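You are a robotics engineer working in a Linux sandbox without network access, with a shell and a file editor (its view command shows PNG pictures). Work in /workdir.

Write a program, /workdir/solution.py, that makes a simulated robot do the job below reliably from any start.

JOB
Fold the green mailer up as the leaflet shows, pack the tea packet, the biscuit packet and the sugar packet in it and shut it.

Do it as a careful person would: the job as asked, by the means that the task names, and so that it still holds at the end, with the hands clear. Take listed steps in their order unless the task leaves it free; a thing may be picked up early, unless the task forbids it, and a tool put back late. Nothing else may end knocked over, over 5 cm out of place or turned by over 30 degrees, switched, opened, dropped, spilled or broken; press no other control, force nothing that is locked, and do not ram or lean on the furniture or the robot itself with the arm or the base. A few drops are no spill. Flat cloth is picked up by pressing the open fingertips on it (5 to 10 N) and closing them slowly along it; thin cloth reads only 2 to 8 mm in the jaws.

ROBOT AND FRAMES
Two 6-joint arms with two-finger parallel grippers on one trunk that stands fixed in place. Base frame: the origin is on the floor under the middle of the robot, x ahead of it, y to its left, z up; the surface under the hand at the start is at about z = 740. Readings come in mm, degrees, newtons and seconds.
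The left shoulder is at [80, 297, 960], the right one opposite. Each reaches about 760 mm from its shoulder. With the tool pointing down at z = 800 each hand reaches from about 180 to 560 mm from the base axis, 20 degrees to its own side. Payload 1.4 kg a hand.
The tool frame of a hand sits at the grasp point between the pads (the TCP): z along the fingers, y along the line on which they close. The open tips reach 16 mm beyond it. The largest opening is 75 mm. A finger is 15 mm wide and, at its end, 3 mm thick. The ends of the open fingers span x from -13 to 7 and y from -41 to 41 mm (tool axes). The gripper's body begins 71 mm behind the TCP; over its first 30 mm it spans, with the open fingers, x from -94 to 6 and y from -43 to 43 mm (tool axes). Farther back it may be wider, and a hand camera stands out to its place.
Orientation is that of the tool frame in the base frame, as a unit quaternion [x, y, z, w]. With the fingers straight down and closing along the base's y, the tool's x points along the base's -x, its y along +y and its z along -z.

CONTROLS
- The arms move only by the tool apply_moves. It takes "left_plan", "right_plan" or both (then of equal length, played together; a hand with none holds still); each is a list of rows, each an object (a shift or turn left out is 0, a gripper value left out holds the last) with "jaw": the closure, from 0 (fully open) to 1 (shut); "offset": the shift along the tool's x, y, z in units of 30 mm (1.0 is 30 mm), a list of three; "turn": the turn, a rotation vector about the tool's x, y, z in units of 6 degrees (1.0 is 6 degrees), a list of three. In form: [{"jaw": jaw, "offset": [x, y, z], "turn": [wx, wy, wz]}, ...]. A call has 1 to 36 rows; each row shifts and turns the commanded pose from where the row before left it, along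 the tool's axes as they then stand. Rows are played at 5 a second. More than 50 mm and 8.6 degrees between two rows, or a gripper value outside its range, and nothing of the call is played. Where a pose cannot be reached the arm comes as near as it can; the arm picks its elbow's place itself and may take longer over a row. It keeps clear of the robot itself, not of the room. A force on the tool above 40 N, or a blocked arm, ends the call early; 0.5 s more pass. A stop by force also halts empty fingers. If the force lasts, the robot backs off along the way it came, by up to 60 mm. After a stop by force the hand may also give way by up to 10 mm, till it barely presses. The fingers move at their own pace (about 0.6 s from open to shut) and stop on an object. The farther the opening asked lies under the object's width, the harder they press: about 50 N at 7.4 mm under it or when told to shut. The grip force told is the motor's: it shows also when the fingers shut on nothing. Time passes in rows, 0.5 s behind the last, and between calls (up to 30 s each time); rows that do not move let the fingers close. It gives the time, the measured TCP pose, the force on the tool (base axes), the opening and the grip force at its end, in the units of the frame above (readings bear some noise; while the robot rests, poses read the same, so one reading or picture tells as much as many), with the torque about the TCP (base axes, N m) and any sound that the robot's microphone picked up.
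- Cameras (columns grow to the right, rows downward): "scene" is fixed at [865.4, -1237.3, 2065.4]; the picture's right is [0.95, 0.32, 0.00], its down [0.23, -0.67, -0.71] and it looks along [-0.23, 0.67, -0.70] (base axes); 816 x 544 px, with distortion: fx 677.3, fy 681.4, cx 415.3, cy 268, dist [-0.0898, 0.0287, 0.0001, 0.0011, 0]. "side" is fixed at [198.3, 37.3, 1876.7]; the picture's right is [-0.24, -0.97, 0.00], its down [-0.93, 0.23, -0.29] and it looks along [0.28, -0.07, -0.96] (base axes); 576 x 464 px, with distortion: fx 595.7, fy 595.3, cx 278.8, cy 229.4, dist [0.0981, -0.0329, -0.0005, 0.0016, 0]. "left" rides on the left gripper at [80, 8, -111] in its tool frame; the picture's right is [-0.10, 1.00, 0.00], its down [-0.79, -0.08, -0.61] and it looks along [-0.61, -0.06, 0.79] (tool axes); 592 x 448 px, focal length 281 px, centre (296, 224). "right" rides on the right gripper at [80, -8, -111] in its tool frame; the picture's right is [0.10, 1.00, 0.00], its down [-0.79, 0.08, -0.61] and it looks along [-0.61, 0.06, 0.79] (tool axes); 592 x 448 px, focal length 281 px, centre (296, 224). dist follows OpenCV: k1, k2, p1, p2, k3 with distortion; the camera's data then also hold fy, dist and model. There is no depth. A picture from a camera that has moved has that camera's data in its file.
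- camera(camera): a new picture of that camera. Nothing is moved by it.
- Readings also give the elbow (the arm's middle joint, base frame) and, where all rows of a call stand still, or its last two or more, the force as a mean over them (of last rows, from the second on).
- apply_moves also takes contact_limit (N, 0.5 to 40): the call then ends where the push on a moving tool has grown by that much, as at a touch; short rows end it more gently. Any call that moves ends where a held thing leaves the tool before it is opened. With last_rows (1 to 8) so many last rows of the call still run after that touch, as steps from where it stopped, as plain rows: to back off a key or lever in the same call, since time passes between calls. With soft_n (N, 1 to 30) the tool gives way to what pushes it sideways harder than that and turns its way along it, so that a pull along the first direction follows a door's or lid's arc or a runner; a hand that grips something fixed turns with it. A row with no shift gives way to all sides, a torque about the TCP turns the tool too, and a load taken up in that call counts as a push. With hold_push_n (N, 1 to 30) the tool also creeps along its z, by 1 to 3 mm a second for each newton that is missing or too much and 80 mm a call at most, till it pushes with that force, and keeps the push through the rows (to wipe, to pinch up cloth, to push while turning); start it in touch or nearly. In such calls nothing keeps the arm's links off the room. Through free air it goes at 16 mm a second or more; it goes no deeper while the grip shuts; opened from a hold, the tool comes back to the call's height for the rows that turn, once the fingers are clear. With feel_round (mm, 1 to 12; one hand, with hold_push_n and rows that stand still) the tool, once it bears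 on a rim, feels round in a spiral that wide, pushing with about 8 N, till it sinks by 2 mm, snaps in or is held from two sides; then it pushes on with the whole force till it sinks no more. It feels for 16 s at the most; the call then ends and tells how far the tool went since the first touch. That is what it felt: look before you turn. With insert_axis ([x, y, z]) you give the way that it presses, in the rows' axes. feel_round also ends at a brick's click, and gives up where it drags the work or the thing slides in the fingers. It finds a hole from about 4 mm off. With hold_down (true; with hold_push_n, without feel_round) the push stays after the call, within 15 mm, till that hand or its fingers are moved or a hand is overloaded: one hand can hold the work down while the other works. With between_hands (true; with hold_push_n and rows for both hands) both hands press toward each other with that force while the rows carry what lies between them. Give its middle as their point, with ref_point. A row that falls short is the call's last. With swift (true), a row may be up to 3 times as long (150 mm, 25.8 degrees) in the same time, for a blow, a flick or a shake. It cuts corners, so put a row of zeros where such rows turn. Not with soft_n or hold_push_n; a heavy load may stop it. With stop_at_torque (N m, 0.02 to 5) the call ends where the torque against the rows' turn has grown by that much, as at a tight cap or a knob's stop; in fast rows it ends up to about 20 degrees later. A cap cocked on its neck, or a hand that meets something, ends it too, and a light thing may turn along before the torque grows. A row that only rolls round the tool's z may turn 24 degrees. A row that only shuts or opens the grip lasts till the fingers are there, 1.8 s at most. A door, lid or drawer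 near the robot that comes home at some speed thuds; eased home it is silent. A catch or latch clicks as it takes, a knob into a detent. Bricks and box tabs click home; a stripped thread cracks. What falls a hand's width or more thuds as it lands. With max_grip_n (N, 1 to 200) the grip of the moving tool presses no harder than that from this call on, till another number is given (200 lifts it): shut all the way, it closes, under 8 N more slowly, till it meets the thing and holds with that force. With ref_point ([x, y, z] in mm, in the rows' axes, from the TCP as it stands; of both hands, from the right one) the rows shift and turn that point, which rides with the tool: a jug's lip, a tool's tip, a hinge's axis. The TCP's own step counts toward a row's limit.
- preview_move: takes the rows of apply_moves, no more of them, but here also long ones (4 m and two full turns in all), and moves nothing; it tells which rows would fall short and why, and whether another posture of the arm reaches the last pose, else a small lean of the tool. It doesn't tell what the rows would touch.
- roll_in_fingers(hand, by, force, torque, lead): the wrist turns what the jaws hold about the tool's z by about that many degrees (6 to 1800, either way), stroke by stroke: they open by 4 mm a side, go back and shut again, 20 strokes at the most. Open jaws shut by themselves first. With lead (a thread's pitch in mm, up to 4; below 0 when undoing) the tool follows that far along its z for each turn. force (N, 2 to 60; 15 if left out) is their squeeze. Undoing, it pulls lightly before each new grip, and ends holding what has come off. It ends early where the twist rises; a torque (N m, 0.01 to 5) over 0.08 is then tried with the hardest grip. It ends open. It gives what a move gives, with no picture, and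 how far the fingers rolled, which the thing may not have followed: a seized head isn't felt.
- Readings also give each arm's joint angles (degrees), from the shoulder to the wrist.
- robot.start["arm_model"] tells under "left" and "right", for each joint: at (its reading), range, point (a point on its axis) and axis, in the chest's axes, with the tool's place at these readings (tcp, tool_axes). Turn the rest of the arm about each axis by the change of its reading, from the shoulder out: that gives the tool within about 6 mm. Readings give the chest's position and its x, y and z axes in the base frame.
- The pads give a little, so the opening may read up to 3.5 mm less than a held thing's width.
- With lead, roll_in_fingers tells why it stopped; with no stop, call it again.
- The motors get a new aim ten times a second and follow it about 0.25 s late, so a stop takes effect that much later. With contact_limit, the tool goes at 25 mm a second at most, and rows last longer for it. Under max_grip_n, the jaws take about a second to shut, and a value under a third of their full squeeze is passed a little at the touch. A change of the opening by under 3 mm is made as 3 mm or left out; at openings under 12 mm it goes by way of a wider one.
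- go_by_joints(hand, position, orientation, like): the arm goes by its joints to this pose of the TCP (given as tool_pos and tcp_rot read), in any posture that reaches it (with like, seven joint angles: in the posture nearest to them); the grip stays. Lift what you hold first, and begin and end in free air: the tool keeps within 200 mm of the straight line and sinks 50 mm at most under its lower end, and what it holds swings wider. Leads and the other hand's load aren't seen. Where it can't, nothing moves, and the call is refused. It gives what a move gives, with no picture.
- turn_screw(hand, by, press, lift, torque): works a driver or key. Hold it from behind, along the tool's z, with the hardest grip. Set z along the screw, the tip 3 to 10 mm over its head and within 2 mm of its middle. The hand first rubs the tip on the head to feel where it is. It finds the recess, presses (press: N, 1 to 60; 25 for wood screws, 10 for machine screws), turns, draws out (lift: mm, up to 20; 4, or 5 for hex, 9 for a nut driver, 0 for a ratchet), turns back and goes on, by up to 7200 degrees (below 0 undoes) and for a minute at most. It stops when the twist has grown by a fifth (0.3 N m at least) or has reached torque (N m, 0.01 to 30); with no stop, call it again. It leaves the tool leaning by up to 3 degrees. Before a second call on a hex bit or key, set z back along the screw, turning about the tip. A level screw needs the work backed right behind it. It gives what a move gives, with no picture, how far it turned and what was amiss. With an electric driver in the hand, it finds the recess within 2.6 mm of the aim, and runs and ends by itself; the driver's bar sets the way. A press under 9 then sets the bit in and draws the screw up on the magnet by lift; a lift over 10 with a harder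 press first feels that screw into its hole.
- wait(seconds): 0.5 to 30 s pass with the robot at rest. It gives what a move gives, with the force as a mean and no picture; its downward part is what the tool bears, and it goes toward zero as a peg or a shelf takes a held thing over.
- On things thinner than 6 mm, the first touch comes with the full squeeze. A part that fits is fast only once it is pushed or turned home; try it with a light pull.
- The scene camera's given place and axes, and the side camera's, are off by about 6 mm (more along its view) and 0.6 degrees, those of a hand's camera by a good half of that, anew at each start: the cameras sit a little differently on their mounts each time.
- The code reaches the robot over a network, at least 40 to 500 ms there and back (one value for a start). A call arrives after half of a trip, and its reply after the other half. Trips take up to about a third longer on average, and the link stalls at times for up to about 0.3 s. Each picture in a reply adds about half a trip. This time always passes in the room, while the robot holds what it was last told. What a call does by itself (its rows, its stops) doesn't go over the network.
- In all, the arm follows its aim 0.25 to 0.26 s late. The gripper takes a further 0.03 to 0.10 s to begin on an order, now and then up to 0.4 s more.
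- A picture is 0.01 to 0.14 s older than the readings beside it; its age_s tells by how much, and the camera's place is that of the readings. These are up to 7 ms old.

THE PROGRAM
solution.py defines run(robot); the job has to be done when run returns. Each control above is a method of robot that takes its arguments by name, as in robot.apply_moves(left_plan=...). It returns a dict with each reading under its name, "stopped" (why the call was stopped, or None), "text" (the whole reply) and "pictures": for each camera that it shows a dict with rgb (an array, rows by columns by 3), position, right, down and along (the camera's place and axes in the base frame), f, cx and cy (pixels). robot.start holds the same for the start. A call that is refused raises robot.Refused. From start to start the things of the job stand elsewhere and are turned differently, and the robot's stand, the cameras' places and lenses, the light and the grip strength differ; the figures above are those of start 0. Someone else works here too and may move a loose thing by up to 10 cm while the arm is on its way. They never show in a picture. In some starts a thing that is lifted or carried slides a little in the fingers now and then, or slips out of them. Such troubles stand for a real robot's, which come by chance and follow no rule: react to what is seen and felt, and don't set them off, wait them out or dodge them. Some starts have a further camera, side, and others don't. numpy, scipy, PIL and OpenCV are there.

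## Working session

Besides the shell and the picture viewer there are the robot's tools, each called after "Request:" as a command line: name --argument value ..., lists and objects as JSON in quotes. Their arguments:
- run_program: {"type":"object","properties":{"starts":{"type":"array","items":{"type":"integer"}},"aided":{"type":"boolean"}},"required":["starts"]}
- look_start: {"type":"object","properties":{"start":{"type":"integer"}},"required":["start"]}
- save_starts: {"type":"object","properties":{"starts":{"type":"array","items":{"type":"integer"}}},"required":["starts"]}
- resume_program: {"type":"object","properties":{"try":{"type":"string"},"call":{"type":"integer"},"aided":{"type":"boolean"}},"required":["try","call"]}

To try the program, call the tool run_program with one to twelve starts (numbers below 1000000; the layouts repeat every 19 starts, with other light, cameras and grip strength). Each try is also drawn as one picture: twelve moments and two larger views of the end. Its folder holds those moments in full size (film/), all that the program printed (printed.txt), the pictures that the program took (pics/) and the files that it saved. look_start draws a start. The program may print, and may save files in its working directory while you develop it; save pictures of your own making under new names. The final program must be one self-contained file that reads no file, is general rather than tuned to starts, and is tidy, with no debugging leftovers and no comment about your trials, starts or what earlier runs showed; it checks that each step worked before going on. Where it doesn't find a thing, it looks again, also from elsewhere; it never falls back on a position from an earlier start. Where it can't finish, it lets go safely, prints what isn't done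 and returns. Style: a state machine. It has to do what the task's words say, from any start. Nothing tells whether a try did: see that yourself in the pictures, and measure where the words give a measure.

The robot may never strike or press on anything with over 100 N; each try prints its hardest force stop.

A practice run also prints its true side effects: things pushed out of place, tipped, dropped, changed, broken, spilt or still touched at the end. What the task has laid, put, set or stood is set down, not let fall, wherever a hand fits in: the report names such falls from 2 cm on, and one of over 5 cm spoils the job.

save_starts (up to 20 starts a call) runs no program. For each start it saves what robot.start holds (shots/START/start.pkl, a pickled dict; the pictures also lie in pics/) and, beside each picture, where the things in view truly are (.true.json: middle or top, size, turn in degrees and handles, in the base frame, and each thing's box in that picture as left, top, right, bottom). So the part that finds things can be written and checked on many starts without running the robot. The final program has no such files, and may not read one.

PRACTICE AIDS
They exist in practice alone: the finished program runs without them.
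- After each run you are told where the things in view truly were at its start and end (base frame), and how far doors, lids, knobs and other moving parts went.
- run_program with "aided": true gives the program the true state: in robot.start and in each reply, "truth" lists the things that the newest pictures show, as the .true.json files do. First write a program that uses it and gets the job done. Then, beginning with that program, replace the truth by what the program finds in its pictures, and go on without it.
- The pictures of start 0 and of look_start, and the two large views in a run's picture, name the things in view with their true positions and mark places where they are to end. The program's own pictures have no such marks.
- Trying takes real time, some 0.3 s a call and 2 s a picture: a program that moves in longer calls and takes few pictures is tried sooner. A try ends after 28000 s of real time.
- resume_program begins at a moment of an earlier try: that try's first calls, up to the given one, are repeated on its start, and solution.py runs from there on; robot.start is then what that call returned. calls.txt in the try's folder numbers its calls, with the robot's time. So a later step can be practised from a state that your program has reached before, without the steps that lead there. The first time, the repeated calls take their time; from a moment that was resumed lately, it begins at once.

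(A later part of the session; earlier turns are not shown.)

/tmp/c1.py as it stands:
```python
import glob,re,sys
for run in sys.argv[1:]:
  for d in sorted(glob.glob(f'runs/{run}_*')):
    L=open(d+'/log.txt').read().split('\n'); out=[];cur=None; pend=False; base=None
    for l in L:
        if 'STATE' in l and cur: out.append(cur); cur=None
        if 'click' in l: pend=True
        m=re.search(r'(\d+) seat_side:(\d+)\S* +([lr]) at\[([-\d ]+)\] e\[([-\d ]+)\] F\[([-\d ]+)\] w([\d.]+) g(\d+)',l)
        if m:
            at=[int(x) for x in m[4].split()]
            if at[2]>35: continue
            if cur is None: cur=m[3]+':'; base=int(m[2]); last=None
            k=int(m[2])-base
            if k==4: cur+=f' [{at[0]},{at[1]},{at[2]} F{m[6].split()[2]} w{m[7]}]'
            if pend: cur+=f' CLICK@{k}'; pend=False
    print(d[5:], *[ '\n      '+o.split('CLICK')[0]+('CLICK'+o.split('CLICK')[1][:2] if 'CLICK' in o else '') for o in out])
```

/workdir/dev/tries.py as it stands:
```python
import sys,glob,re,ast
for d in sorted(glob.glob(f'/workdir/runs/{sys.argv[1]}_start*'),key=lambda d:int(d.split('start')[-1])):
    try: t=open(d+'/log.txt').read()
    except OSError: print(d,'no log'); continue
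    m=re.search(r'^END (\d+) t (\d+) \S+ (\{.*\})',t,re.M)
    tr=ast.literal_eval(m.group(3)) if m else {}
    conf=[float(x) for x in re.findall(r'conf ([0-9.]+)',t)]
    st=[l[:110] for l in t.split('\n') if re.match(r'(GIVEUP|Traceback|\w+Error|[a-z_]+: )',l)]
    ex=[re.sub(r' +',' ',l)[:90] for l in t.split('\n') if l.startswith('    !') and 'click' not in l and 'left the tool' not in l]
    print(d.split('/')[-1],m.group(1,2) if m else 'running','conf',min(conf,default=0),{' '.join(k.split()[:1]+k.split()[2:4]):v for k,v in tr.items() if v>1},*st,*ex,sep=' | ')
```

```bash
cd /workdir; python3 dev/tries.py 097; cat runs/097_start88/log.txt | cut -c1-220 | tail -150
```

```text
097_start79 | ('582', '1227') | conf | 0.86 | {'slide mailer into': 2, 'fold right ears': 2}
097_start80 | ('548', '1158') | conf | 0.86 | {'slide mailer into': 2}
097_start86 | ('581', '1210') | conf | 0.86 | {'move blank into': 2, 'slide mailer into': 2, 'fold right ears': 2}
097_start87 | ('582', '1188') | conf | 0.86 | {'move blank into': 2, 'slide mailer into': 2}
097_start88 | ('391', '786') | conf | 0.66 | {'move blank into': 2, 'slide mailer into': 2, 'fold left ears': 5} | GIVEUP ears GiveUp('the mailer is not in a shape that can be recognised')
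097_start90 | ('596', '1312') | conf | 0.86 | {'put sugar packet': 2, 'slide mailer into': 2, 'fold right ears': 2}
097_start92 | ('570', '1257') | conf | 0.86 | {'put biscuit packet': 2, 'move blank into': 2, 'slide mailer into': 2}
097_start93 | ('636', '1316') | conf | 0.85 | {'move blank into': 4, 'slide mailer into': 2, 'fold right ears': 2, 'pack sugar packet': 3} |  ! 186 stopped in row 6 (left hand): the force on the tool passed its limit at 40 N (the r
097_start94 | ('630', '1272') | conf | 0.86 | {'move blank into': 5, 'slide mailer into': 2, 'fold right ears': 2} |  ! 348 stopped in row 7 (left hand): the force on the tool passed its limit at 40 N (the r
097_start96 | ('658', '1458') | conf | 0.85 | {'put tea packet': 2, 'move blank into': 5, 'slide mailer into': 3}
097_start100 | ('626', '1311') | conf | 0.86 | {'move blank into': 5, 'slide mailer into': 2}
097_start101 | ('644', '1303') | conf | 0.86 | {'move blank into': 5, 'slide mailer into': 2, 'fold right ears': 2} |  ! 518 stopped in row 6 (right hand): the force on the tool passed its limit at 40 N (the 
   184 take_wall:1458<slide_box:1475  r at[34 -62 45] e[-1 -1 -4] F[1 -1 1] w45.1 g0 | 
   185 grip:874<take_wall:1459  r at[36 -60 48] e[1 1 0] F[0 2 -2] w24.2 g0 | 
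   186 wait 0.5 w0.0,2.9 | fron=89
   189 slide_box:1477<out_of_place:1859  r at[7 -103 49] e[3 2 0] F[0 4 0] w2.4 g24 | back=78 box(418,7,742,-90,0)
   190 let_go:1465<slide_box:1480  r at[36 -59 49] e[1 1 0] F[-2 3 0] w2.4 g24 | 
   191 grip:874<let_go:1466  r at[35 -60 47] e[0 1 -1] F[3 -2 0] w30.6 g0 | fron=88
   193 let_go:1468<slide_box:1480  r at[33 -59 100] e[-2 2 5] F[1 -1 -2] w30.6 g0 | 
STATE square_up call 193 t 390 clock 00:25:10
   194 views_from:1024<fits:1038  l at[179 -87 200] e[-1 3 0] F[0 2 0] w0.0 g40 r at[201 -89 198] e[1 1 -2] F[-1 2 1] w0.0 g44 | 
  LOOK 0.5s 196 conf 0.97 box (417.0, 6.0, 741.0, -91.0, 0) err [-4.5  0.3] 0.2 | fron?=88 back?=78 lid?=-11 LFear=-12 LBear=-13 RBear?=-13 Rwing=-8
STATE ears call 196 t 394 clock 00:25:16
   197 ears:1881  r at[170 -78 130] e[0 2 0] F[2 0 2] w0.0 g44 | 
   198 press:1278<ears:1882  l at[19 19 93] e[-1 -1 -3] F[3 -2 1] w0.0 g40 | 
   199 press:1279<ears:1882  l at[18 22 8] e[-2 2 3] F[0 -1 5] w0.0 g40 | box(418,5,741,-91,0)
   200 press:1280<ears:1882  l at[16 24 9] e[-4 4 3] F[2 -3 24] w0.0 g40 | 
   201 bend_ear:1503<ears:1884  r at[162 -75 24] e[-1 6 1] F[2 -1 1] w0.0 g44 | 
   203 bend_ear:1505<ears:1884  r at[129 -78 21] e[-1 0 -2] F[1 -1 2] w0.0 g44 | 
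   207 bend_ear:1507<ears:1884  r at[122 -34 19] e[1 -1 -4] F[0 -3 2] w0.0 g44 l at[17 24 9] e[-3 4 2] F[1 -2 24] w0.0 g40 | RFear=42 fron=87
   208 bend_ear:1507<ears:1884  r at[93 -19 17] e[-3 -3 -4] F[3 -2 2] w0.0 g44 l at[13 26 11] e[-7 6 4] F[4 -3 24] w0.0 g40 | RFear=91 fron=88
   209 bend_ear:1507<ears:1884  r at[63 -33 14] e[-3 -10 -8] F[1 2 -1] w0.0 g44 l at[15 26 10] e[-5 6 4] F[2 -5 23] w0.0 g40 | RFear=148 fron=84
   210 wait 5 w0.0,0.0 | 
   211 bend_ear:1510<ears:1884  r at[129 -31 19] e[-1 0 -3] F[0 2 -3] w0.0 g44 l at[17 24 8] e[-3 4 2] F[-1 -3 25] w0.0 g40 | RFear=87
   212 bend_ear:1511<ears:1884  r at[163 -26 94] e[-2 -1 -1] F[-1 0 -1] w0.0 g44 | 
   213 bend_ear:1503<ears:1884  r at[156 98 13] e[-4 2 -3] F[-2 -4 1] w0.0 g44 | 
   217 bend_ear:1505<ears:1884  r at[126 90 16] e[0 2 -2] F[1 5 -2] w0.0 g44 | RBear=-11
   219 bend_ear:1507<ears:1884  r at[124 43 21] e[-1 6 -4] F[1 5 -3] w0.0 g44 l at[15 27 11] e[-5 7 4] F[2 -6 23] w0.0 g40 | RBear=39 back=86
   220 bend_ear:1507<ears:1884  r at[91 16 21] e[-5 -1 0] F[2 1 1] w0.0 g44 l at[14 26 11] e[-6 6 4] F[4 -4 25] w0.0 g40 | RBear=92 back=84
   221 bend_ear:1507<ears:1884  r at[58 41 14] e[4 4 -8] F[1 -3 3] w0.0 g44 l at[15 24 9] e[-5 4 3] F[2 -1 25] w0.0 g40 | RBear=156 back=75
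   222 wait 5 w0.0,0.0 | 
   223 bend_ear:1510<ears:1884  r at[132 35 20] e[0 2 -3] F[-1 -3 2] w0.0 g44 l at[15 27 10] e[-5 7 4] F[3 -5 25] w0.0 g40 | RBear=92
   224 bend_ear:1511<ears:1884  r at[167 26 93] e[2 1 -2] F[-1 2 -1] w0.0 g44 | 
STATE ears call 224 t 455 clock 00:26:48
   225 views_from:1024<fits:1038  l at[181 -96 198] e[-1 -1 -2] F[-1 3 1] w0.0 g40 r at[198 -91 200] e[1 -1 0] F[1 -2 -2] w0.0 g44 | 
  LOOK 1.0s 227 conf 0.96 box (419.0, 5.0, 741.0, -91.0, 0) err [-4.5  2. ] 0.3 | fron?=84 back?=74 lid?=-11 LFear=-12 LBear?=-13 RFear=87 RBear=92 Rwing=-8
   228 ears:1881  l at[170 -81 127] e[0 -1 -3] F[-1 1 2] w0.0 g40 | 
   229 press:1278<ears:1882  r at[17 21 96] e[-3 1 -1] F[3 -3 0] w0.0 g44 | 
   230 press:1279<ears:1882  r at[17 20 8] e[-3 0 4] F[1 -2 4] w0.0 g44 | 
   231 press:1280<ears:1882  r at[16 22 8] e[-4 2 2] F[2 -2 24] w0.0 g44 | 
   232 bend_ear:1503<ears:1884  l at[159 -90 19] e[-1 3 0] F[1 0 1] w0.0 g40 | box(420,6,741,-91,0)
   235 bend_ear:1505<ears:1884  l at[124 -88 18] e[-2 -1 -3] F[1 -1 2] w0.0 g40 | 
   239 bend_ear:1507<ears:1884  l at[119 -40 18] e[-3 -7 -6] F[0 -3 1] w0.0 g40 r at[16 23 8] e[-4 3 2] F[0 0 25] w0.0 g44 | LFear=39
   240 bend_ear:1507<ears:1884  l at[94 -20 17] e[-3 -3 -5] F[2 -2 2] w0.0 g40 r at[13 25 11] e[-7 5 4] F[4 -4 23] w0.0 g44 | fron=87 LFear=91
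   241 bend_ear:1507<ears:1884  l at[63 -34 12] e[-4 -10 -9] F[1 3 -1] w0.0 g40 r at[16 25 10] e[-4 5 4] F[4 -6 23] w0.0 g44 | fron=85 LFear=149
   242 wait 5 w0.0,0.0 | 
   243 bend_ear:1510<ears:1884  l at[129 -34 19] e[-1 -2 -4] F[0 3 -2] w0.0 g40 r at[16 24 9] e[-4 4 3] F[1 -3 24] w0.0 g44 | LFear=87
   244 bend_ear:1511<ears:1884  l at[165 -25 95] e[0 0 0] F[-1 1 -2] w0.0 g40 | 
   245 bend_ear:1503<ears:1884  l at[153 93 7] e[-6 -4 -8] F[-1 0 1] w0.0 g40 | 
   249 bend_ear:1505<ears:1884  l at[128 89 13] e[2 -1 -3] F[2 5 -2] w0.0 g40 | LBear=-10
   252 bend_ear:1507<ears:1884  l at[124 42 21] e[0 5 -5] F[1 5 -3] w0.0 g40 r at[15 26 10] e[-5 6 4] F[2 -4 24] w0.0 g44 | back=85 LBear=40
   253 bend_ear:1507<ears:1884  l at[91 14 19] e[-5 -3 -3] F[2 0 1] w0.0 g40 r at[14 26 10] e[-6 6 4] F[4 -4 22] w0.0 g44 | LBear=94
   254 bend_ear:1507<ears:1884  l at[59 32 8] e[4 -5 -15] F[3 -5 3] w0.0 g40 r at[14 23 9] e[-6 3 3] F[2 -1 23] w0.0 g44 | back=50 LBear=103
   255 wait 5 w0.0,0.0 | LBear=104
   256 bend_ear:1510<ears:1884  l at[131 31 18] e[-1 -2 -5] F[-1 -3 2] w0.0 g40 r at[14 27 11] e[-6 7 4] F[2 -5 24] w0.0 g44 | back=61 LBear=58
   257 bend_ear:1511<ears:1884  l at[164 25 93] e[-1 0 -2] F[0 3 -2] w0.0 g40 | 
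STATE ears call 257 t 523 clock 00:28:31
   258 views_from:1024<fits:1038  l at[180 -100 201] e[-2 -4 1] F[1 -1 -2] w0.0 g40 r at[199 -91 198] e[1 1 -2] F[-2 3 1] w0.0 g43 | 
  LOOK 1.1s 260 conf 0.96 box (420.0, 6.0, 741.0, -91.0, 0) err [-4.2 -0. ] 0.2 | fron=85 back?=61 lid?=-11 LFear=87 LBear=57 RFear=87 RBear=92 Rwing?=-8
   261 ears:1881  l at[169 -80 127] e[-1 0 -3] F[-1 0 2] w0.0 g40 | 
   262 press:1278<ears:1882  r at[19 19 94] e[-1 -1 -2] F[3 -2 0] w0.0 g43 | 
   263 press:1279<ears:1882  r at[16 22 8] e[-4 2 4] F[1 0 4] w0.0 g43 | 
   264 press:1280<ears:1882  r at[16 24 8] e[-4 4 2] F[0 -2 22] w0.0 g44 | 
   265 bend_ear:1503<ears:1884  l at[159 29 28] e[0 -2 -3] F[-1 -3 0] w0.0 g41 | 
   267 bend_ear:1505<ears:1884  l at[129 49 23] e[-4 -2 -3] F[0 -3 1] w0.0 g40 | 
   271 bend_ear:1507<ears:1884  l at[119 34 24] e[-5 -7 -3] F[1 3 -3] w0.0 g40 r at[14 27 10] e[-6 7 3] F[3 -4 23] w0.0 g44 | 
   272 bend_ear:1507<ears:1884  l at[91 14 18] e[-5 -3 -3] F[1 1 2] w0.0 g40 r at[13 27 10] e[-7 7 4] F[4 -4 23] w0.0 g45 | LBear=72
   273 bend_ear:1507<ears:1884  l at[59 33 8] e[5 -3 -15] F[5 -6 4] w0.0 g40 r at[13 24 9] e[-7 4 2] F[1 0 24] w0.0 g43 | back=40 LBear=90 box(422,6,741,-91,0)
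   274 wait 5 w0.0,0.0 | back=38 LBear=93
   275 bend_ear:1510<ears:1884  l at[132 32 20] e[0 -2 -4] F[-1 -3 2] w0.0 g40 r at[13 28 11] e[-7 8 4] F[2 -4 24] w0.0 g44 | back=48 LBear=57
   276 bend_ear:1511<ears:1884  l at[164 25 94] e[-1 0 -1] F[0 3 -2] w0.0 g40 | 
STATE ears call 276 t 565 clock 00:29:33
   277 views_from:1024<fits:1038  l at[181 -102 199] e[-2 -4 -1] F[0 -1 -1] w0.0 g40 r at[199 -92 196] e[1 1 -4] F[-1 3 1] w0.0 g44 | 
  LOOK 1.1s 279 conf 0.96 box (422.0, 6.0, 742.0, -91.0, 0) err [-4.4  0.4] -0.0 | fron=85 back?=48 lid?=-11 LFear=87 LBear=57 RFear=87 RBear=92 Rwing?=-8
   280 ears:1881  l at[169 -79 127] e[-1 1 -3] F[0 1 1] w0.0 g40 | 
   281 press:1278<ears:1882  r at[18 21 94] e[-2 1 -2] F[3 -4 1] w0.0 g44 | 
   282 press:1279<ears:1882  r at[17 21 8] e[-3 1 3] F[1 0 6] w0.0 g44 | 
   283 press:1280<ears:1882  r at[14 22 8] e[-6 2 2] F[2 -2 24] w0.0 g44 | 
   284 bend_ear:1503<ears:1884  l at[159 32 31] e[0 -3 -4] F[-1 -3 1] w0.0 g40 | 
   286 bend_ear:1505<ears:1884  l at[132 54 23] e[-1 -1 -4] F[1 -4 2] w0.0 g40 | 
   290 bend_ear:1507<ears:1884  l at[120 37 25] e[-5 -6 -4] F[1 3 -2] w0.0 g40 r at[12 25 11] e[-8 5 4] F[4 -4 25] w0.0 g44 | 
   291 bend_ear:1507<ears:1884  l at[89 14 19] e[-7 -3 -3] F[1 0 0] w0.0 g41 r at[12 25 11] e[-8 5 4] F[4 -1 23] w0.0 g44 | 
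   292 bend_ear:1507<ears:1884  l at[59 34 8] e[4 -3 -15] F[2 -3 3] w0.0 g40 r at[12 22 9] e[-8 2 2] F[2 1 25] w0.0 g44 | back=29 LBear=81
   293 wait 5 w0.0,0.0 | back=26 LBear=82
   294 bend_ear:1510<ears:1884  l at[131 32 21] e[-1 -3 -5] F[-1 -3 2] w0.0 g40 r at[14 27 10] e[-6 7 3] F[2 -5 24] w0.0 g44 | back=34 LBear=57
   295 bend_ear:1511<ears:1884  l at[163 25 94] e[-2 0 -1] F[-1 2 -1] w0.0 g40 | 
STATE ears call 295 t 607 clock 00:30:30
   296 views_from:1024<fits:1038  l at[181 -103 200] e[-1 -2 0] F[1 -2 -2] w0.0 g40 r at[200 -92 196] e[2 2 -4] F[-1 2 1] w0.0 g43 | box(425,7,751,-91,9)
   299 views_from:1024<fits:1038  l at[161 -79 227] e[-1 1 -3] F[2 -2 -2] w0.0 g40 r at[179 -72 227] e[2 2 -3] F[1 -2 -2] w0.0 g44 | 
   302 views_from:1024<fits:1038  l at[240 -84 247] e[-3 -2 -3] F[0 -3 -1] w0.0 g40 r at[259 -74 245] e[2 -1 -5] F[-1 -3 -2] w0.0 g44 | 
  LOOK 7.4s 304 conf 0.66 box (425.0, 7.0, 751.0, -91.0, 9) err [3.2 1.5] -0.1 | fron=85(+13) back?=34(+7) lid?=-12(-23) LFear=87(-90) LBear=57 RFear=87(-5) RBear=92 Rwing?=-8(-6)
   305 ears:1881  l at[169 -78 128] e[-1 2 -2] F[0 0 1] w0.0 g40 | 
   306 press:1278<ears:1882  r at[19 21 93] e[-1 1 -3] F[2 -3 0] w0.0 g44 | lid=-12
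   307 press:1279<ears:1882  r at[16 23 8] e[-4 3 3] F[1 0 3] w0.0 g44 | back=37 box(424,8,741,-91,0)
   308 press:1280<ears:1882  r at[15 26 8] e[-5 6 2] F[0 -1 24] w0.0 g44 | 
   309 bend_ear:1503<ears:1884  l at[164 -73 25] e[-1 2 -1] F[0 0 2] w0.0 g40 | 
   310 bend_ear:1505<ears:1884  l at[128 -74 23] e[-3 -1 -3] F[1 1 2] w0.0 g40 | 
   314 bend_ear:1507<ears:1884  l at[117 -28 20] e[-5 2 -1] F[0 -3 1] w0.0 g41 r at[14 25 9] e[-6 5 2] F[2 -2 24] w0.0 g44 | 
   315 bend_ear:1507<ears:1884  l at[91 -20 18] e[-6 -3 -4] F[1 -3 1] w0.0 g40 r at[13 28 10] e[-7 8 4] F[4 -5 22] w0.0 g44 | LFear=95
   316 bend_ear:1507<ears:1884  l at[61 -38 12] e[-5 -14 -10] F[2 3 -1] w0.0 g40 r at[14 28 10] e[-6 8 3] F[3 -6 22] w0.0 g44 | LFear=145
   317 wait 5 w0.0,0.0 | 
   318 bend_ear:1510<ears:1884  l at[128 -32 18] e[-1 -1 -4] F[-1 3 -2] w0.0 g40 r at[15 27 9] e[-5 7 3] F[1 -2 24] w0.0 g44 | LFear=87
   319 bend_ear:1511<ears:1884  l at[165 -26 93] e[0 -1 -2] F[-1 0 -1] w0.0 g40 | 
   320 bend_ear:1503<ears:1884  l at[158 37 31] e[-1 0 -5] F[0 -4 2] w0.0 g40 | 
   324 bend_ear:1505<ears:1884  l at[130 57 23] e[-3 0 -4] F[0 -4 2] w0.0 g40 | 
   328 bend_ear:1507<ears:1884  l at[119 42 29] e[-6 -3 -2] F[1 4 -2] w0.0 g40 r at[14 29 10] e[-6 9 3] F[2 -4 24] w0.0 g44 | 
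   329 bend_ear:1507<ears:1884  l at[88 14 17] e[-8 -3 -4] F[1 1 1] w0.0 g40 r at[13 27 9] e[-7 7 3] F[3 -3 25] w0.0 g44 | 
   330 bend_ear:1507<ears:1884  l at[60 30 7] e[6 -6 -15] F[4 -7 4] w0.0 g40 r at[12 26 9] e[-8 6 2] F[1 0 21] w0.0 g44 | back=25 LBear=83
   331 wait 5 w0.0,0.0 | LBear=85
   332 bend_ear:1510<ears:1884  l at[132 33 21] e[0 -2 -5] F[-1 -4 2] w0.0 g40 r at[14 30 10] e[-6 10 4] F[1 -4 24] w0.0 g43 | back=30 LBear=57
   333 bend_ear:1511<ears:1884  l at[166 28 94] e[1 3 -1] F[0 3 -2] w0.0 g40 | 
STATE ears call 333 t 683 clock 00:32:34
   334 views_from:1024<fits:1038  l at[179 -115 200] e[0 -3 0] F[0 1 1] w0.0 g40 r at[202 -103 196] e[2 1 -4] F[0 3 1] w0.0 g44 | box(426,8,749,-91,7)
   337 views_from:1024<fits:1038  l at[160 -90 227] e[0 1 -3] F[1 -1 -1] w0.0 g40 r at[179 -84 225] e[-1 1 -5] F[0 -3 -2] w0.0 g44 | 
   340 views_from:1024<fits:1038  l at[240 -93 247] e[1 -1 -3] F[0 -2 -3] w0.0 g40 r at[260 -83 245] e[0 0 -5] F[0 -3 -1] w0.0 g43 | 
  LOOK 5.4s 342 conf 0.82 box (426.0, 8.0, 749.0, -91.0, 7) err [3.6 1.3] -0.5 | fron=85(+8) back?=30 lid?=-12(-10) LFear=87(+7) LBear=57 RFear=87(+12) RBear=91 Rwing?=-8
   343 ears:1881  l at[168 -79 127] e[-2 1 -3] F[1 0 2] w0.0 g40 | 
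   344 press:1278<ears:1882  r at[19 22 94] e[-1 2 -3] F[2 -3 1] w0.0 g44 | 
   345 press:1279<ears:1882  r at[17 22 8] e[-3 2 3] F[1 -2 5] w0.0 g44 | back=34 box(426,9,741,-91,0)
   346 press:1280<ears:1882  r at[17 26 9] e[-3 6 2] F[0 -3 23] w0.0 g44 | 
   347 bend_ear:1503<ears:1884  l at[161 37 32] e[2 -3 -6] F[0 -4 2] w0.0 g40 | 
   349 bend_ear:1505<ears:1884  l at[131 57 23] e[-2 -2 -4] F[-1 -4 2] w0.0 g41 | 
   352 bend_ear:1507<ears:1884  l at[119 43 30] e[-6 -4 -1] F[1 4 -1] w0.0 g40 r at[15 27 10] e[-5 7 3] F[2 -4 24] w0.0 g44 | 
   353 bend_ear:1507<ears:1884  l at[88 13 18] e[-8 -4 -3] F[1 2 -3] w0.0 g40 r at[14 27 10] e[-6 7 4] F[3 -4 24] w0.0 g44 | 
   354 bend_ear:1507<ears:1884  l at[60 30 8] e[6 -6 -15] F[3 -7 4] w0.0 g40 r at[14 24 9] e[-6 4 2] F[0 0 24] w0.0 g44 | back=25 LBear=82
   355 wait 5 w0.0,0.0 | LBear=84
   356 bend_ear:1510<ears:1884  l at[131 34 22] e[-1 -2 -5] F[-1 -2 2] w0.0 g40 r at[15 29 10] e[-5 9 4] F[2 -6 24] w0.0 g44 | back=30 LBear=57
   357 bend_ear:1511<ears:1884  l at[165 26 94] e[0 1 -1] F[0 3 -1] w0.0 g40 | 
STATE ears call 357 t 734 clock 00:33:36
   358 views_from:1024<fits:1038  l at[177 -119 198] e[0 -5 -2] F[1 2 1] w0.0 g40 r at[203 -105 195] e[1 0 -5] F[-2 2 0] w0.0 g44 | box(428,9,748,-92,6)
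   361 views_from:1024<fits:1038  l at[158 -94 227] e[0 0 -3] F[1 -3 -2] w0.0 g40 r at[181 -83 228] e[0 2 -2] F[1 -2 -1] w0.0 g43 | 
   364 views_from:1024<fits:1038  l at[237 -98 247] e[-1 -2 -3] F[-1 -3 -1] w0.0 g40 r at[262 -85 245] e[1 -2 -5] F[-1 -4 -1] w0.0 g44 | 
  LOOK 5.9s 366 conf 0.84 box (428.0, 9.0, 748.0, -92.0, 6) err [3.4 1.6] 0.0 | fron=85(+7) back?=30 lid?=-11(-11) LFear=87(+7) LBear=57 RFear=87(+12) RBear=91 Rwing?=-8
   367 make_room:1017<slide_box:1474  l at[313 -153 187] e[-1 0 -3] F[0 0 1] w0.0 g39 | 
   368 take_wall:1456<slide_box:1475  r at[33 -58 121] e[-2 -1 -3] F[3 -3 -2] w44.0 g0 | 
   370 take_wall:1458<slide_box:1475  r at[35 -57 45] e[0 0 -4] F[-1 0 2] w44.0 g0 | 
   371 grip:874<take_wall:1459  r at[35 -57 46] e[0 0 -2] F[0 0 -1] w29.0 g0 | 
   372 wait 0.5 w0.0,11.0 | back=33 box(432,9,748,-92,7)
   373 wait 0.5 w0.0,2.4 | fron=84 back=35 box(436,9,748,-92,7)
   375 slide_box:1477<out_of_place:1859  r at[39 -77 46] e[1 1 -3] F[-2 3 1] w2.4 g24 | box(418,6,748,-91,6)
   376 let_go:1465<slide_box:1480  r at[35 -57 46] e[0 0 -3] F[1 0 1] w2.4 g24 | 
   377 grip:874<let_go:1466  r at[35 -57 47] e[0 0 -2] F[0 0 -1] w30.4 g0 | back=36 box(419,6,757,-91,15)
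   379 let_go:1468<slide_box:1480  r at[35 -55 96] e[0 3 1] F[0 1 -1] w30.4 g0 | fron=82 box(414,6,760,-91,18)
STATE ears call 379 t 771 clock 00:34:30
    ! 380 stopped in row 12 (right hand): the held thing left the tool; the commanded pose is now the measured one
   383 views_from:1024<fits:1038  l at[181 -91 199] e[1 -1 -1] F[0 2 -1] w0.0 g40 r at[200 -93 198] e[0 -3 -2] F[1 2 1] w0.0 g44 | fron=72 back=43 Rwing=-6 box(391,-122,776,-142,35)
   383 views_from:1024<fits:1038  l at[181 -91 199] e[1 -1 -1] F[0 2 -1] w0.0 g40 r at[200 -93 198] e[0 -3 -2] F[1 2 1] w0.0 g44 | 
   386 views_from:1024<fits:1038  l at[161 -69 228] e[1 1 -2] F[2 -2 -1] w0.0 g40 r at[180 -69 229] e[0 1 -1] F[1 -2 -2] w0.0 g44 | 
   389 views_from:1024<fits:1038  l at[239 -71 249] e[-1 -1 -1] F[0 -2 -3] w0.0 g40 r at[260 -72 250] e[0 -2 0] F[-1 -2 0] w0.0 g44 | 
  LOOK 4.6s 391 conf 0.84 box (391.0, -122.0, 776.0, -142.0, 35) err [ 19. 132.] 52.0 | fron=72(+20) back=43(-11) lid=-11(-11) LFear=87(+7) LBear=57 RFear=86(+13) RBear=91 Rwing=-6(-4)
GIVEUP ears GiveUp('the mailer is not in a shape that can be recognised')
END 391 t 786 00:34:56 {'find the flat mailer': 1, 'put the tea packet aside': 1, 'put the biscuit packet aside': 1, 'put the sugar packet aside': 1, 'move the blank into place': 2, 'measure the arms against the blank': 
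```

```bash
cd /workdir; python3 /tmp/c1.py 097; ls runs/097_start88 | head -30; cat runs/097_start88/printed.txt | tail -20
```

```text
097_start100 
      l: [87,10,20 F26 w10.6] [87,11,17 F30 w10.3] [87,10,17 F31 w8.5] [90,10,16 F29 w8.8] [90,9,14 F35 w9.4] CLICK@4 
      r: [84,12,19 F25 w10.6] [87,8,13 F27 w9.4] CLICK@4
097_start101 
      l: [85,11,17 F23 w10.8] [84,11,15 F28 w10.1] [85,11,14 F29 w10.8] [86,11,14 F30 w8.6] [85,12,12 F31 w9.4] CLICK@4 
      r: CLICK@3
097_start79 
      l: [82,10,17 F23 w10.6] [81,9,15 F28 w9.8] [81,9,15 F28 w9.8] CLICK@5 
      r: CLICK@3
097_start80 
      l: [85,9,19 F24 w10.5] [87,6,14 F27 w10.0] CLICK@4 
      r: [90,10,21 F25 w10.7] [94,11,16 F29 w9.4] CLICK@4
097_start86 
      l: [83,9,19 F24 w10.3] [86,7,13 F27 w9.5] CLICK@4 
      r: CLICK@3
097_start87 
      l: [83,9,19 F23 w10.6] [84,8,14 F30 w10.8] [84,9,14 F26 w9.3] CLICK@5 
      r: [88,14,19 F24 w10.6] [88,14,19 F24 w10.6] [87,13,17 F26 w9.3] CLICK@4
097_start88
097_start90 
      l: [87,10,20 F25 w10.4] [89,8,14 F31 w9.5] CLICK@4 
      r: [87,13,18 F22 w10.4] [88,11,15 F26 w9.5] CLICK@4
097_start92 
      l: [84,9,18 F23 w10.8] [86,9,14 F33 w10.1] [86,11,15 F31 w9.1] CLICK@5 
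      r: CLICK@3
097_start93 
      l: [87,8,19 F25 w10.4] [87,8,13 F29 w10.0] CLICK@4 
      r: [89,11,19 F23 w9.6] CLICK@4
097_start94 
      l: [85,11,19 F22 w10.5] [84,10,15 F34 w10.5] [84,10,15 F34 w10.5] [84,12,15 F32 w10.2] [85,13,16 F30 w8.7] [86,10,13 F32 w9.6] CLICK@4 
      r: [87,8,17 F21 w9.6] CLICK@4
097_start96 
      l: [82,13,21 F24 w10.6] [82,13,21 F24 w10.6] [84,10,15 F28 w9.7] CLICK@4 
      r: [84,13,21 F24 w10.6] [84,13,21 F24 w10.6] [85,10,15 F28 w9.4] CLICK@4
calls.txt
film
film.png
log.txt
look0055.pkl
look0064.pkl
look0073.pkl
look0115.pkl
look0133.pkl
look0150.pkl
look0165.pkl
look0180.pkl
look0196.pkl
look0227.pkl
look0260.pkl
look0279.pkl
look0304.pkl
look0342.pkl
look0366.pkl
look0391.pkl
pics
printed.txt
s0000.pkl
s0012.pkl
s0027.pkl
s0040.pkl
s0052.pkl
s0061.pkl
s0070.pkl
s0073.pkl
```

```bash
cd /workdir; sed -n 1485,1515p dev/prog.py; sed -n 1840,1900p dev/prog.py
```

```text
                                   (120, 65, -30, -90)])}


def look_up(table, key):
    return np.array([np.interp(key, table[:, 0], column) for column in table.T[1:]])


def bend_ear(job, hand, wall, start):
    """Bends an ear well past square with the shut fingertips, while the other hand holds the floor down."""
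    box, table = job.box, EAR_ATTITUDES[wall]
    along, top = (-1, 135) if wall == 'front' else (1, 157)

    def at(angle, force, gap=0, x=131):
        angles = {wall: np.interp(angle, (10, 75), (job.angle(wall), 93)), f'right {wall} ear': angle}
        aim = against(box, hand, f'right {wall} ear', (x, 81 * along), angles, look_up(table, angle), force, gap=gap)
        return aim._replace(force=aim.force - force * np.interp(angle, (70, 130), (0, 0.9)) * UP)

    outside = at(min(start, 40), 0, 10, 165)
    job.fly({hand: outside})
    job.settle(hand, 3)
    job.go(hand, at(min(start, 40), 0, 10))
    job.settle(hand)
    job.sweep(hand, [[at(angle, 0.3 + angle / 42) for angle in angles if angle >= min(start, 40)]
                     for angles in ((0, 15, 30, 45), (60, 75, 90), (105, 120, top))], step=10)
    job.wait(5)
    job.sweep(hand, [[at(120, 1.5), at(105, 0.5), at(85, 0), at(65, 0), at(65, 0, 20)]], step=15)
    job.go(hand, box.aim(hand, (165, 25 * along, 95), look_up(table, 70)), step=30)
    job.tracker.angles[f'{hand} {wall} ear'] = 84


# Outer wall's angle, bend of rim and inner wall together, hand's tilt, opening, push, and distance from the rim.


def front_wall(job):
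    if job.angle('front') > 80:
        return square_up
    if front_is_ajar(job):
        job.attempt('stand the front wall up', 3)
        job.expect({'front': 87, 'left front ear': -20, 'right front ear': -20}, either('front', 10, 110),
                   *[either(f'{hand} front ear', -48, 20) for hand in HANDS])
        bend_front_wall(job)
    return front_wall


def out_of_place(job, shift, turn):
    """Whether the mailer stands too far from its building place; if so, slides it there."""
    if norm(job.box.origin - BUILDING_PLACE.origin) < shift and abs(wrap(job.box.yaw - BUILDING_PLACE.yaw)) < turn:
        return False
    job.attempt('slide the mailer into place', 8)
    job.expect(None, either('back', 60, 100), either('front', 60, 100))
    slide_box(job, BUILDING_PLACE)
    return True


def square_up(job):
    return square_up if out_of_place(job, 10, 5) else ears


def loose_ears(job, hand):
    """The ears that stand out over a flat side wall and would jam it, each with its angle."""
    least = 79 - 4 * max(0, job.tries.get(f'fold the {hand} ears in', 0) - 1)
    angles = {wall: job.angle(f'{hand} {wall} ear') for wall in ('front', 'back')}
    return {wall: angle for wall, angle in angles.items() if angle < least and job.angle(f'{hand} outer') < 28}


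def ears(job):
    for hand in (R, L):
        todo = loose_ears(job, hand)
        if todo and not out_of_place(job, 20, 8):
            job.attempt(f'fold the {hand} ears in', 5)
            job.expect({f'{hand} {wall} ear': 84 for wall in todo}, either('back', 60, 100), either('front', 60, 100),
                       *[either(f'{hand} {wall} ear', -40, 130) for wall in ('front', 'back')])
            job.fly({hand: job.box.aim(hand, (170, -80, 130), EAR_ATTITUDES['front'][0, 1:])})
            press(job, OTHER[hand], (20, 20), rx(17) @ tool(20, 0, 0), 20, above=90)
            for wall, start in todo.items():
                bend_ear(job, hand, wall, start)
        if todo:
            return ears
    return side_walls


def side_choices(hand):
    bends = [(10, 0.5), (40, 0.8), (70, 0.8), (100, 0.8), (100, 0.5), (140, 0.6), (180, 0.5)]
    return [side_angles(hand, outer, *bend) for outer in range(0, 97, 6) for bend in bends
            if outer > 30 or bend[0] < 50]


def side_walls(job):
    for hand in (L, R):
        if hand in job.locked:
            continue
        if loose_ears(job, hand):
```

View /workdir/runs/097_start88/film.png

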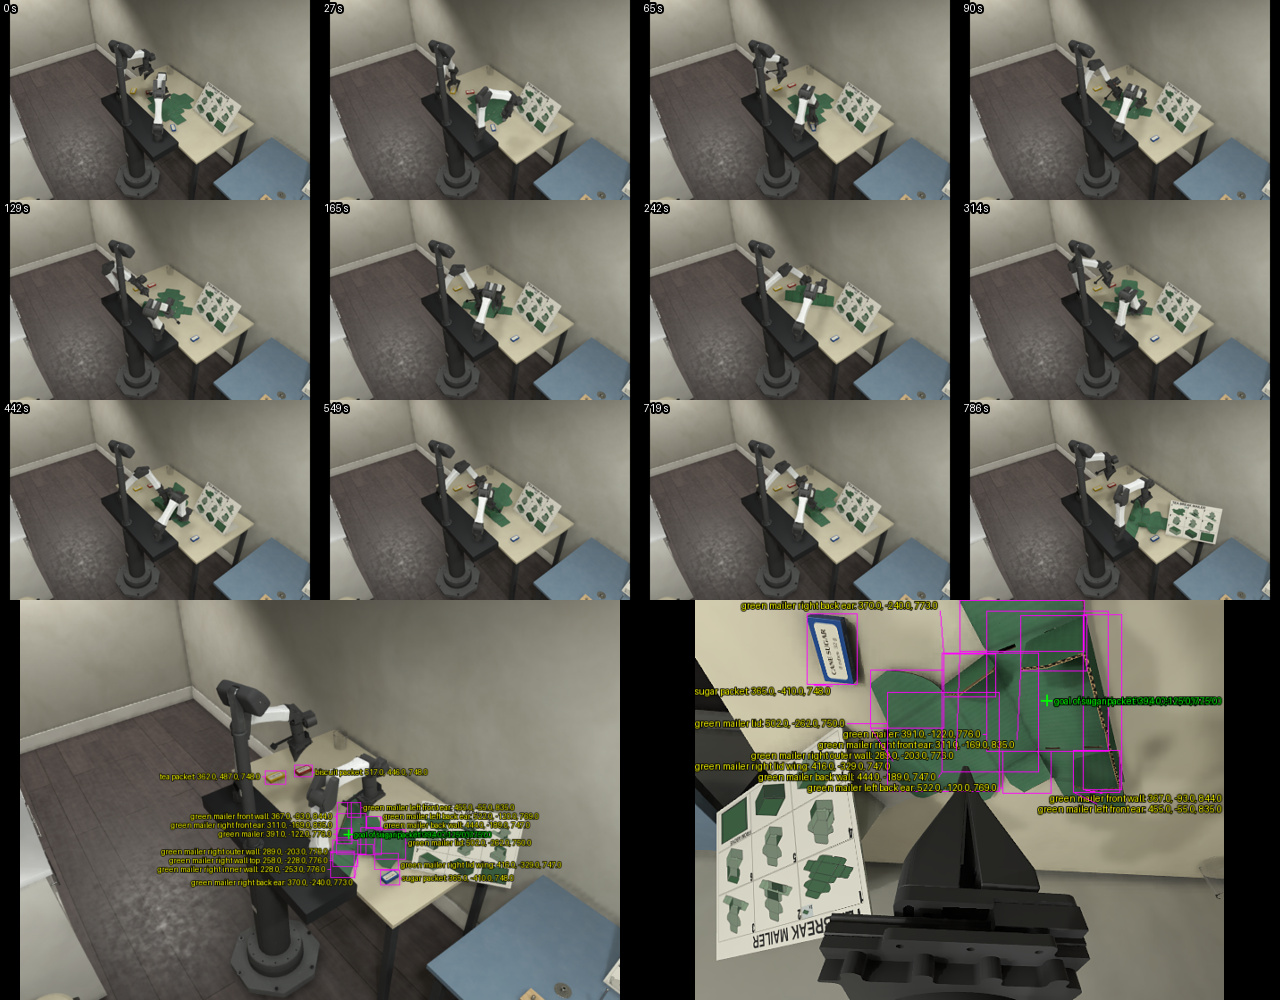

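```bash
cd /workdir; for r in runs/09[457]_start*; do echo -n "$r: "; grep -E "bend_ear:15[01][0-9]" $r/log.txt | grep -E "Bear=1[0-9][0-9]|Bear=[89][0-9] *$" | grep -E "at\[(4|5|6|7)[0-9] " | sed -E 's/.*ears:[0-9]+ +([lr]) at(\[[^]]*\]) e(\[[^]]*\]) F(\[[^]]*\]).*\|(.*)/\1\2\3\5;/' | tr '\n' ' '; echo; done; sed -n 1468,1487p dev/prog.py; grep -n "^def against" -A22 dev/prog.py
```

```text
runs/094_start21: 
runs/094_start29: 
runs/094_start38: 
runs/094_start41: 
runs/094_start47: 
runs/094_start61: 
runs/094_start68: 
runs/094_start70: 
runs/094_start71: 
runs/094_start72: 
runs/094_start73: 
runs/094_start74: 
runs/095_start21: r[61 37 13][6 1 -10] back=76 RBear=150; l[59 40 14][4 4 -9] LBear=155 back=75; r[62 36 11][7 -1 -11] RBear=154; 
runs/095_start47: r[61 38 16][6 2 -6] back=76 RBear=150; l[61 38 11][6 1 -12] LBear=150 back=79; 
runs/095_start68: r[59 40 14][5 4 -8] RBear=155 back=75; l[58 39 13][4 3 -9] back=76 LBear=154; r[61 38 12][7 2 -10] RBear=156; 
runs/095_start70: r[62 37 11][7 0 -11] RBear=151 back=78; l[58 39 12][4 3 -10] back=77 LBear=154; 
runs/095_start72: r[57 40 14][3 4 -9] RBear=157 back=76; l[60 40 14][5 3 -9] back=75 LBear=151; 
runs/095_start76: r[61 39 14][6 3 -8] back=74 RBear=153; l[61 40 13][6 4 -10] LBear=153 back=74; 
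runs/095_start77: r[60 38 12][5 2 -10] back=77 RBear=153; l[58 39 15][4 3 -8] back=77 LBear=152; r[60 38 12][5 2 -10] RBear=157; 
runs/095_start78: r[58 40 12][3 3 -10] back=76 RBear=158; l[61 40 13][6 4 -10] LBear=154 back=76; 
runs/095_start81: r[61 41 14][7 5 -8] RBear=153 back=75; l[58 40 15][4 4 -8] back=75 LBear=153; r[61 40 12][6 4 -11] RBear=160; 
runs/095_start82: r[58 36 12][4 0 -11] RBear=154 back=79; l[60 39 15][6 3 -8] back=76 LBear=154; r[59 39 13][4 3 -9] RBear=161; 
runs/095_start83: r[57 42 13][2 5 -9] RBear=160 back=76; l[59 38 11][5 2 -11] back=78 LBear=151; 
runs/095_start84: r[62 38 9][7 1 -14] back=77 RBear=146; l[60 40 15][5 4 -7] LBear=148 back=74; r[60 38 11][6 1 -11] RBear=158; 
runs/097_start100: r[60 42 15][5 5 -7] RBear=154 back=74; l[58 39 11][3 2 -11] back=78 LBear=157; 
runs/097_start101: r[57 37 12][3 1 -11] back=78 RBear=158; l[62 37 13][7 1 -9] LBear=148 back=76; r[59 37 11][5 1 -11] RBear=159; 
runs/097_start79: r[59 35 14][4 -1 -9] back=76 RBear=150; l[59 42 14][5 5 -9] LBear=155 back=74; r[59 38 13][5 2 -9] RBear=160; 
runs/097_start80: r[59 36 11][5 0 -11] back=78 RBear=150; l[60 39 11][5 3 -11] back=79 LBear=152; 
runs/097_start86: r[60 39 13][6 2 -9] back=77 RBear=156; l[61 42 13][6 5 -9] LBear=155 back=74; r[59 38 12][5 2 -10] RBear=162; 
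runs/097_start87: r[61 39 14][6 3 -8] back=75 RBear=153; l[60 38 16][5 2 -7] LBear=148 back=75; 
runs/097_start88: r[58 41 14][4 4 -8] RBear=156 back=75; l[59 32 8][4 -5 -15] back=50 LBear=103; l[59 34 8][4 -3 -15] back=29 LBear=81; l[60 30 7][6 -6 -15] back=25 LBear=83; l[60 30 8][6 -6 -15] back=25 LBear=82; 
runs/097_start90: r[59 40 14][4 4 -8] back=75 RBear=154; l[60 38 13][6 2 -9] LBear=150 back=77; r[60 39 13][5 3 -9] RBear=158; 
runs/097_start92: r[59 37 9][4 1 -13] back=79 RBear=155; l[58 39 16][3 2 -7] LBear=150 back=76; 
runs/097_start93: r[61 37 11][7 1 -11] RBear=149 back=80; l[59 40 13][4 3 -10] back=77 LBear=154; r[61 38 11][7 1 -12] RBear=154; 
runs/097_start94: r[60 38 13][5 1 -9] back=76 RBear=151; l[61 40 15][6 4 -8] LBear=153 back=75; r[60 38 12][5 1 -11] RBear=158; 
runs/097_start96: r[61 38 13][6 1 -9] back=77 RBear=152 box(423,7,741,-90,0); l[60 39 14][6 3 -9] back=78 LBear=152; 
    job.go(hand, drawn_back(goal, (fingertip(goal)[2] - TABLE - 95) / goal.R[2, 2]), step=30)


def slide_box(job, place):
    """Slides the mailer by its front wall."""
    box, at = job.box, on_front_wall(job, R, 35, 47, 0)
    job.make_room(R)
    take_wall(job, R, at, 20, 44)
    turn = wrap(place.yaw - box.yaw)
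    job.go(R, [at(Frame(box.origin + (place.origin - box.origin) * share, rz(turn * share) @ box.axes))
               for share in np.linspace(0, 1, 7)[1:]], step=10, turn=4, hold=2)
    job.tracker.box = place
    let_go(job, R, 30)


EAR_ATTITUDES = {'front': np.array([(0, 45, -45, -120), (30, 45, -30, -120), (60, 45, -15, -120)]),
                 'back': np.array([(0, 48, -12, -85), (30, 50, -12, -90), (60, 55, -15, -90), (90, 60, -30, -90),
                                   (120, 65, -30, -90)])}


1260:def against(box, hand, panel, xy, angles, attitude, force, opening=0, finger=0, gap=0):
1261-    """The aim at which the fingers push on a panel's outer face."""
1262-    point, axes = on(panel, (*xy, 0), angles)
1263-    inward = axes[:, 2]
1264-    point = point - inward * (clearance(attitude, opening, finger, inward) + gap)
1265-    return box.aim(hand, point, attitude, opening, force * inward, finger)
1266-
1267-
1268-def in_room(box, hand, *attitude):
1269-    """An attitude that is given for a mailer standing square to the robot, in this mailer's frame."""
1270-    return rz(SIDE[hand] * (box.yaw + 90)) @ tool(*attitude)
1271-
1272-
1273-def press(job, hand, xy, attitude, force, above=40, nearer=0):
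1274-    """Holds the card down with the shut fingertips, which come from above and from nearer to the front."""
1275-    def at(height, push=0, nearer=0):
1276-        return job.box.aim(hand, (xy[0], xy[1] - nearer, CARD + clearance(attitude) + height), attitude, 0, -push * UP)
1277-
1278-    job.fly({hand: at(above, 0, nearer)})
1279-    job.go(hand, [at(20, 0, nearer)] * (above > 40) + [at(6), at(-2)], step=15)
1280-    job.go(hand, at(0, force))
1281-
1282-
```

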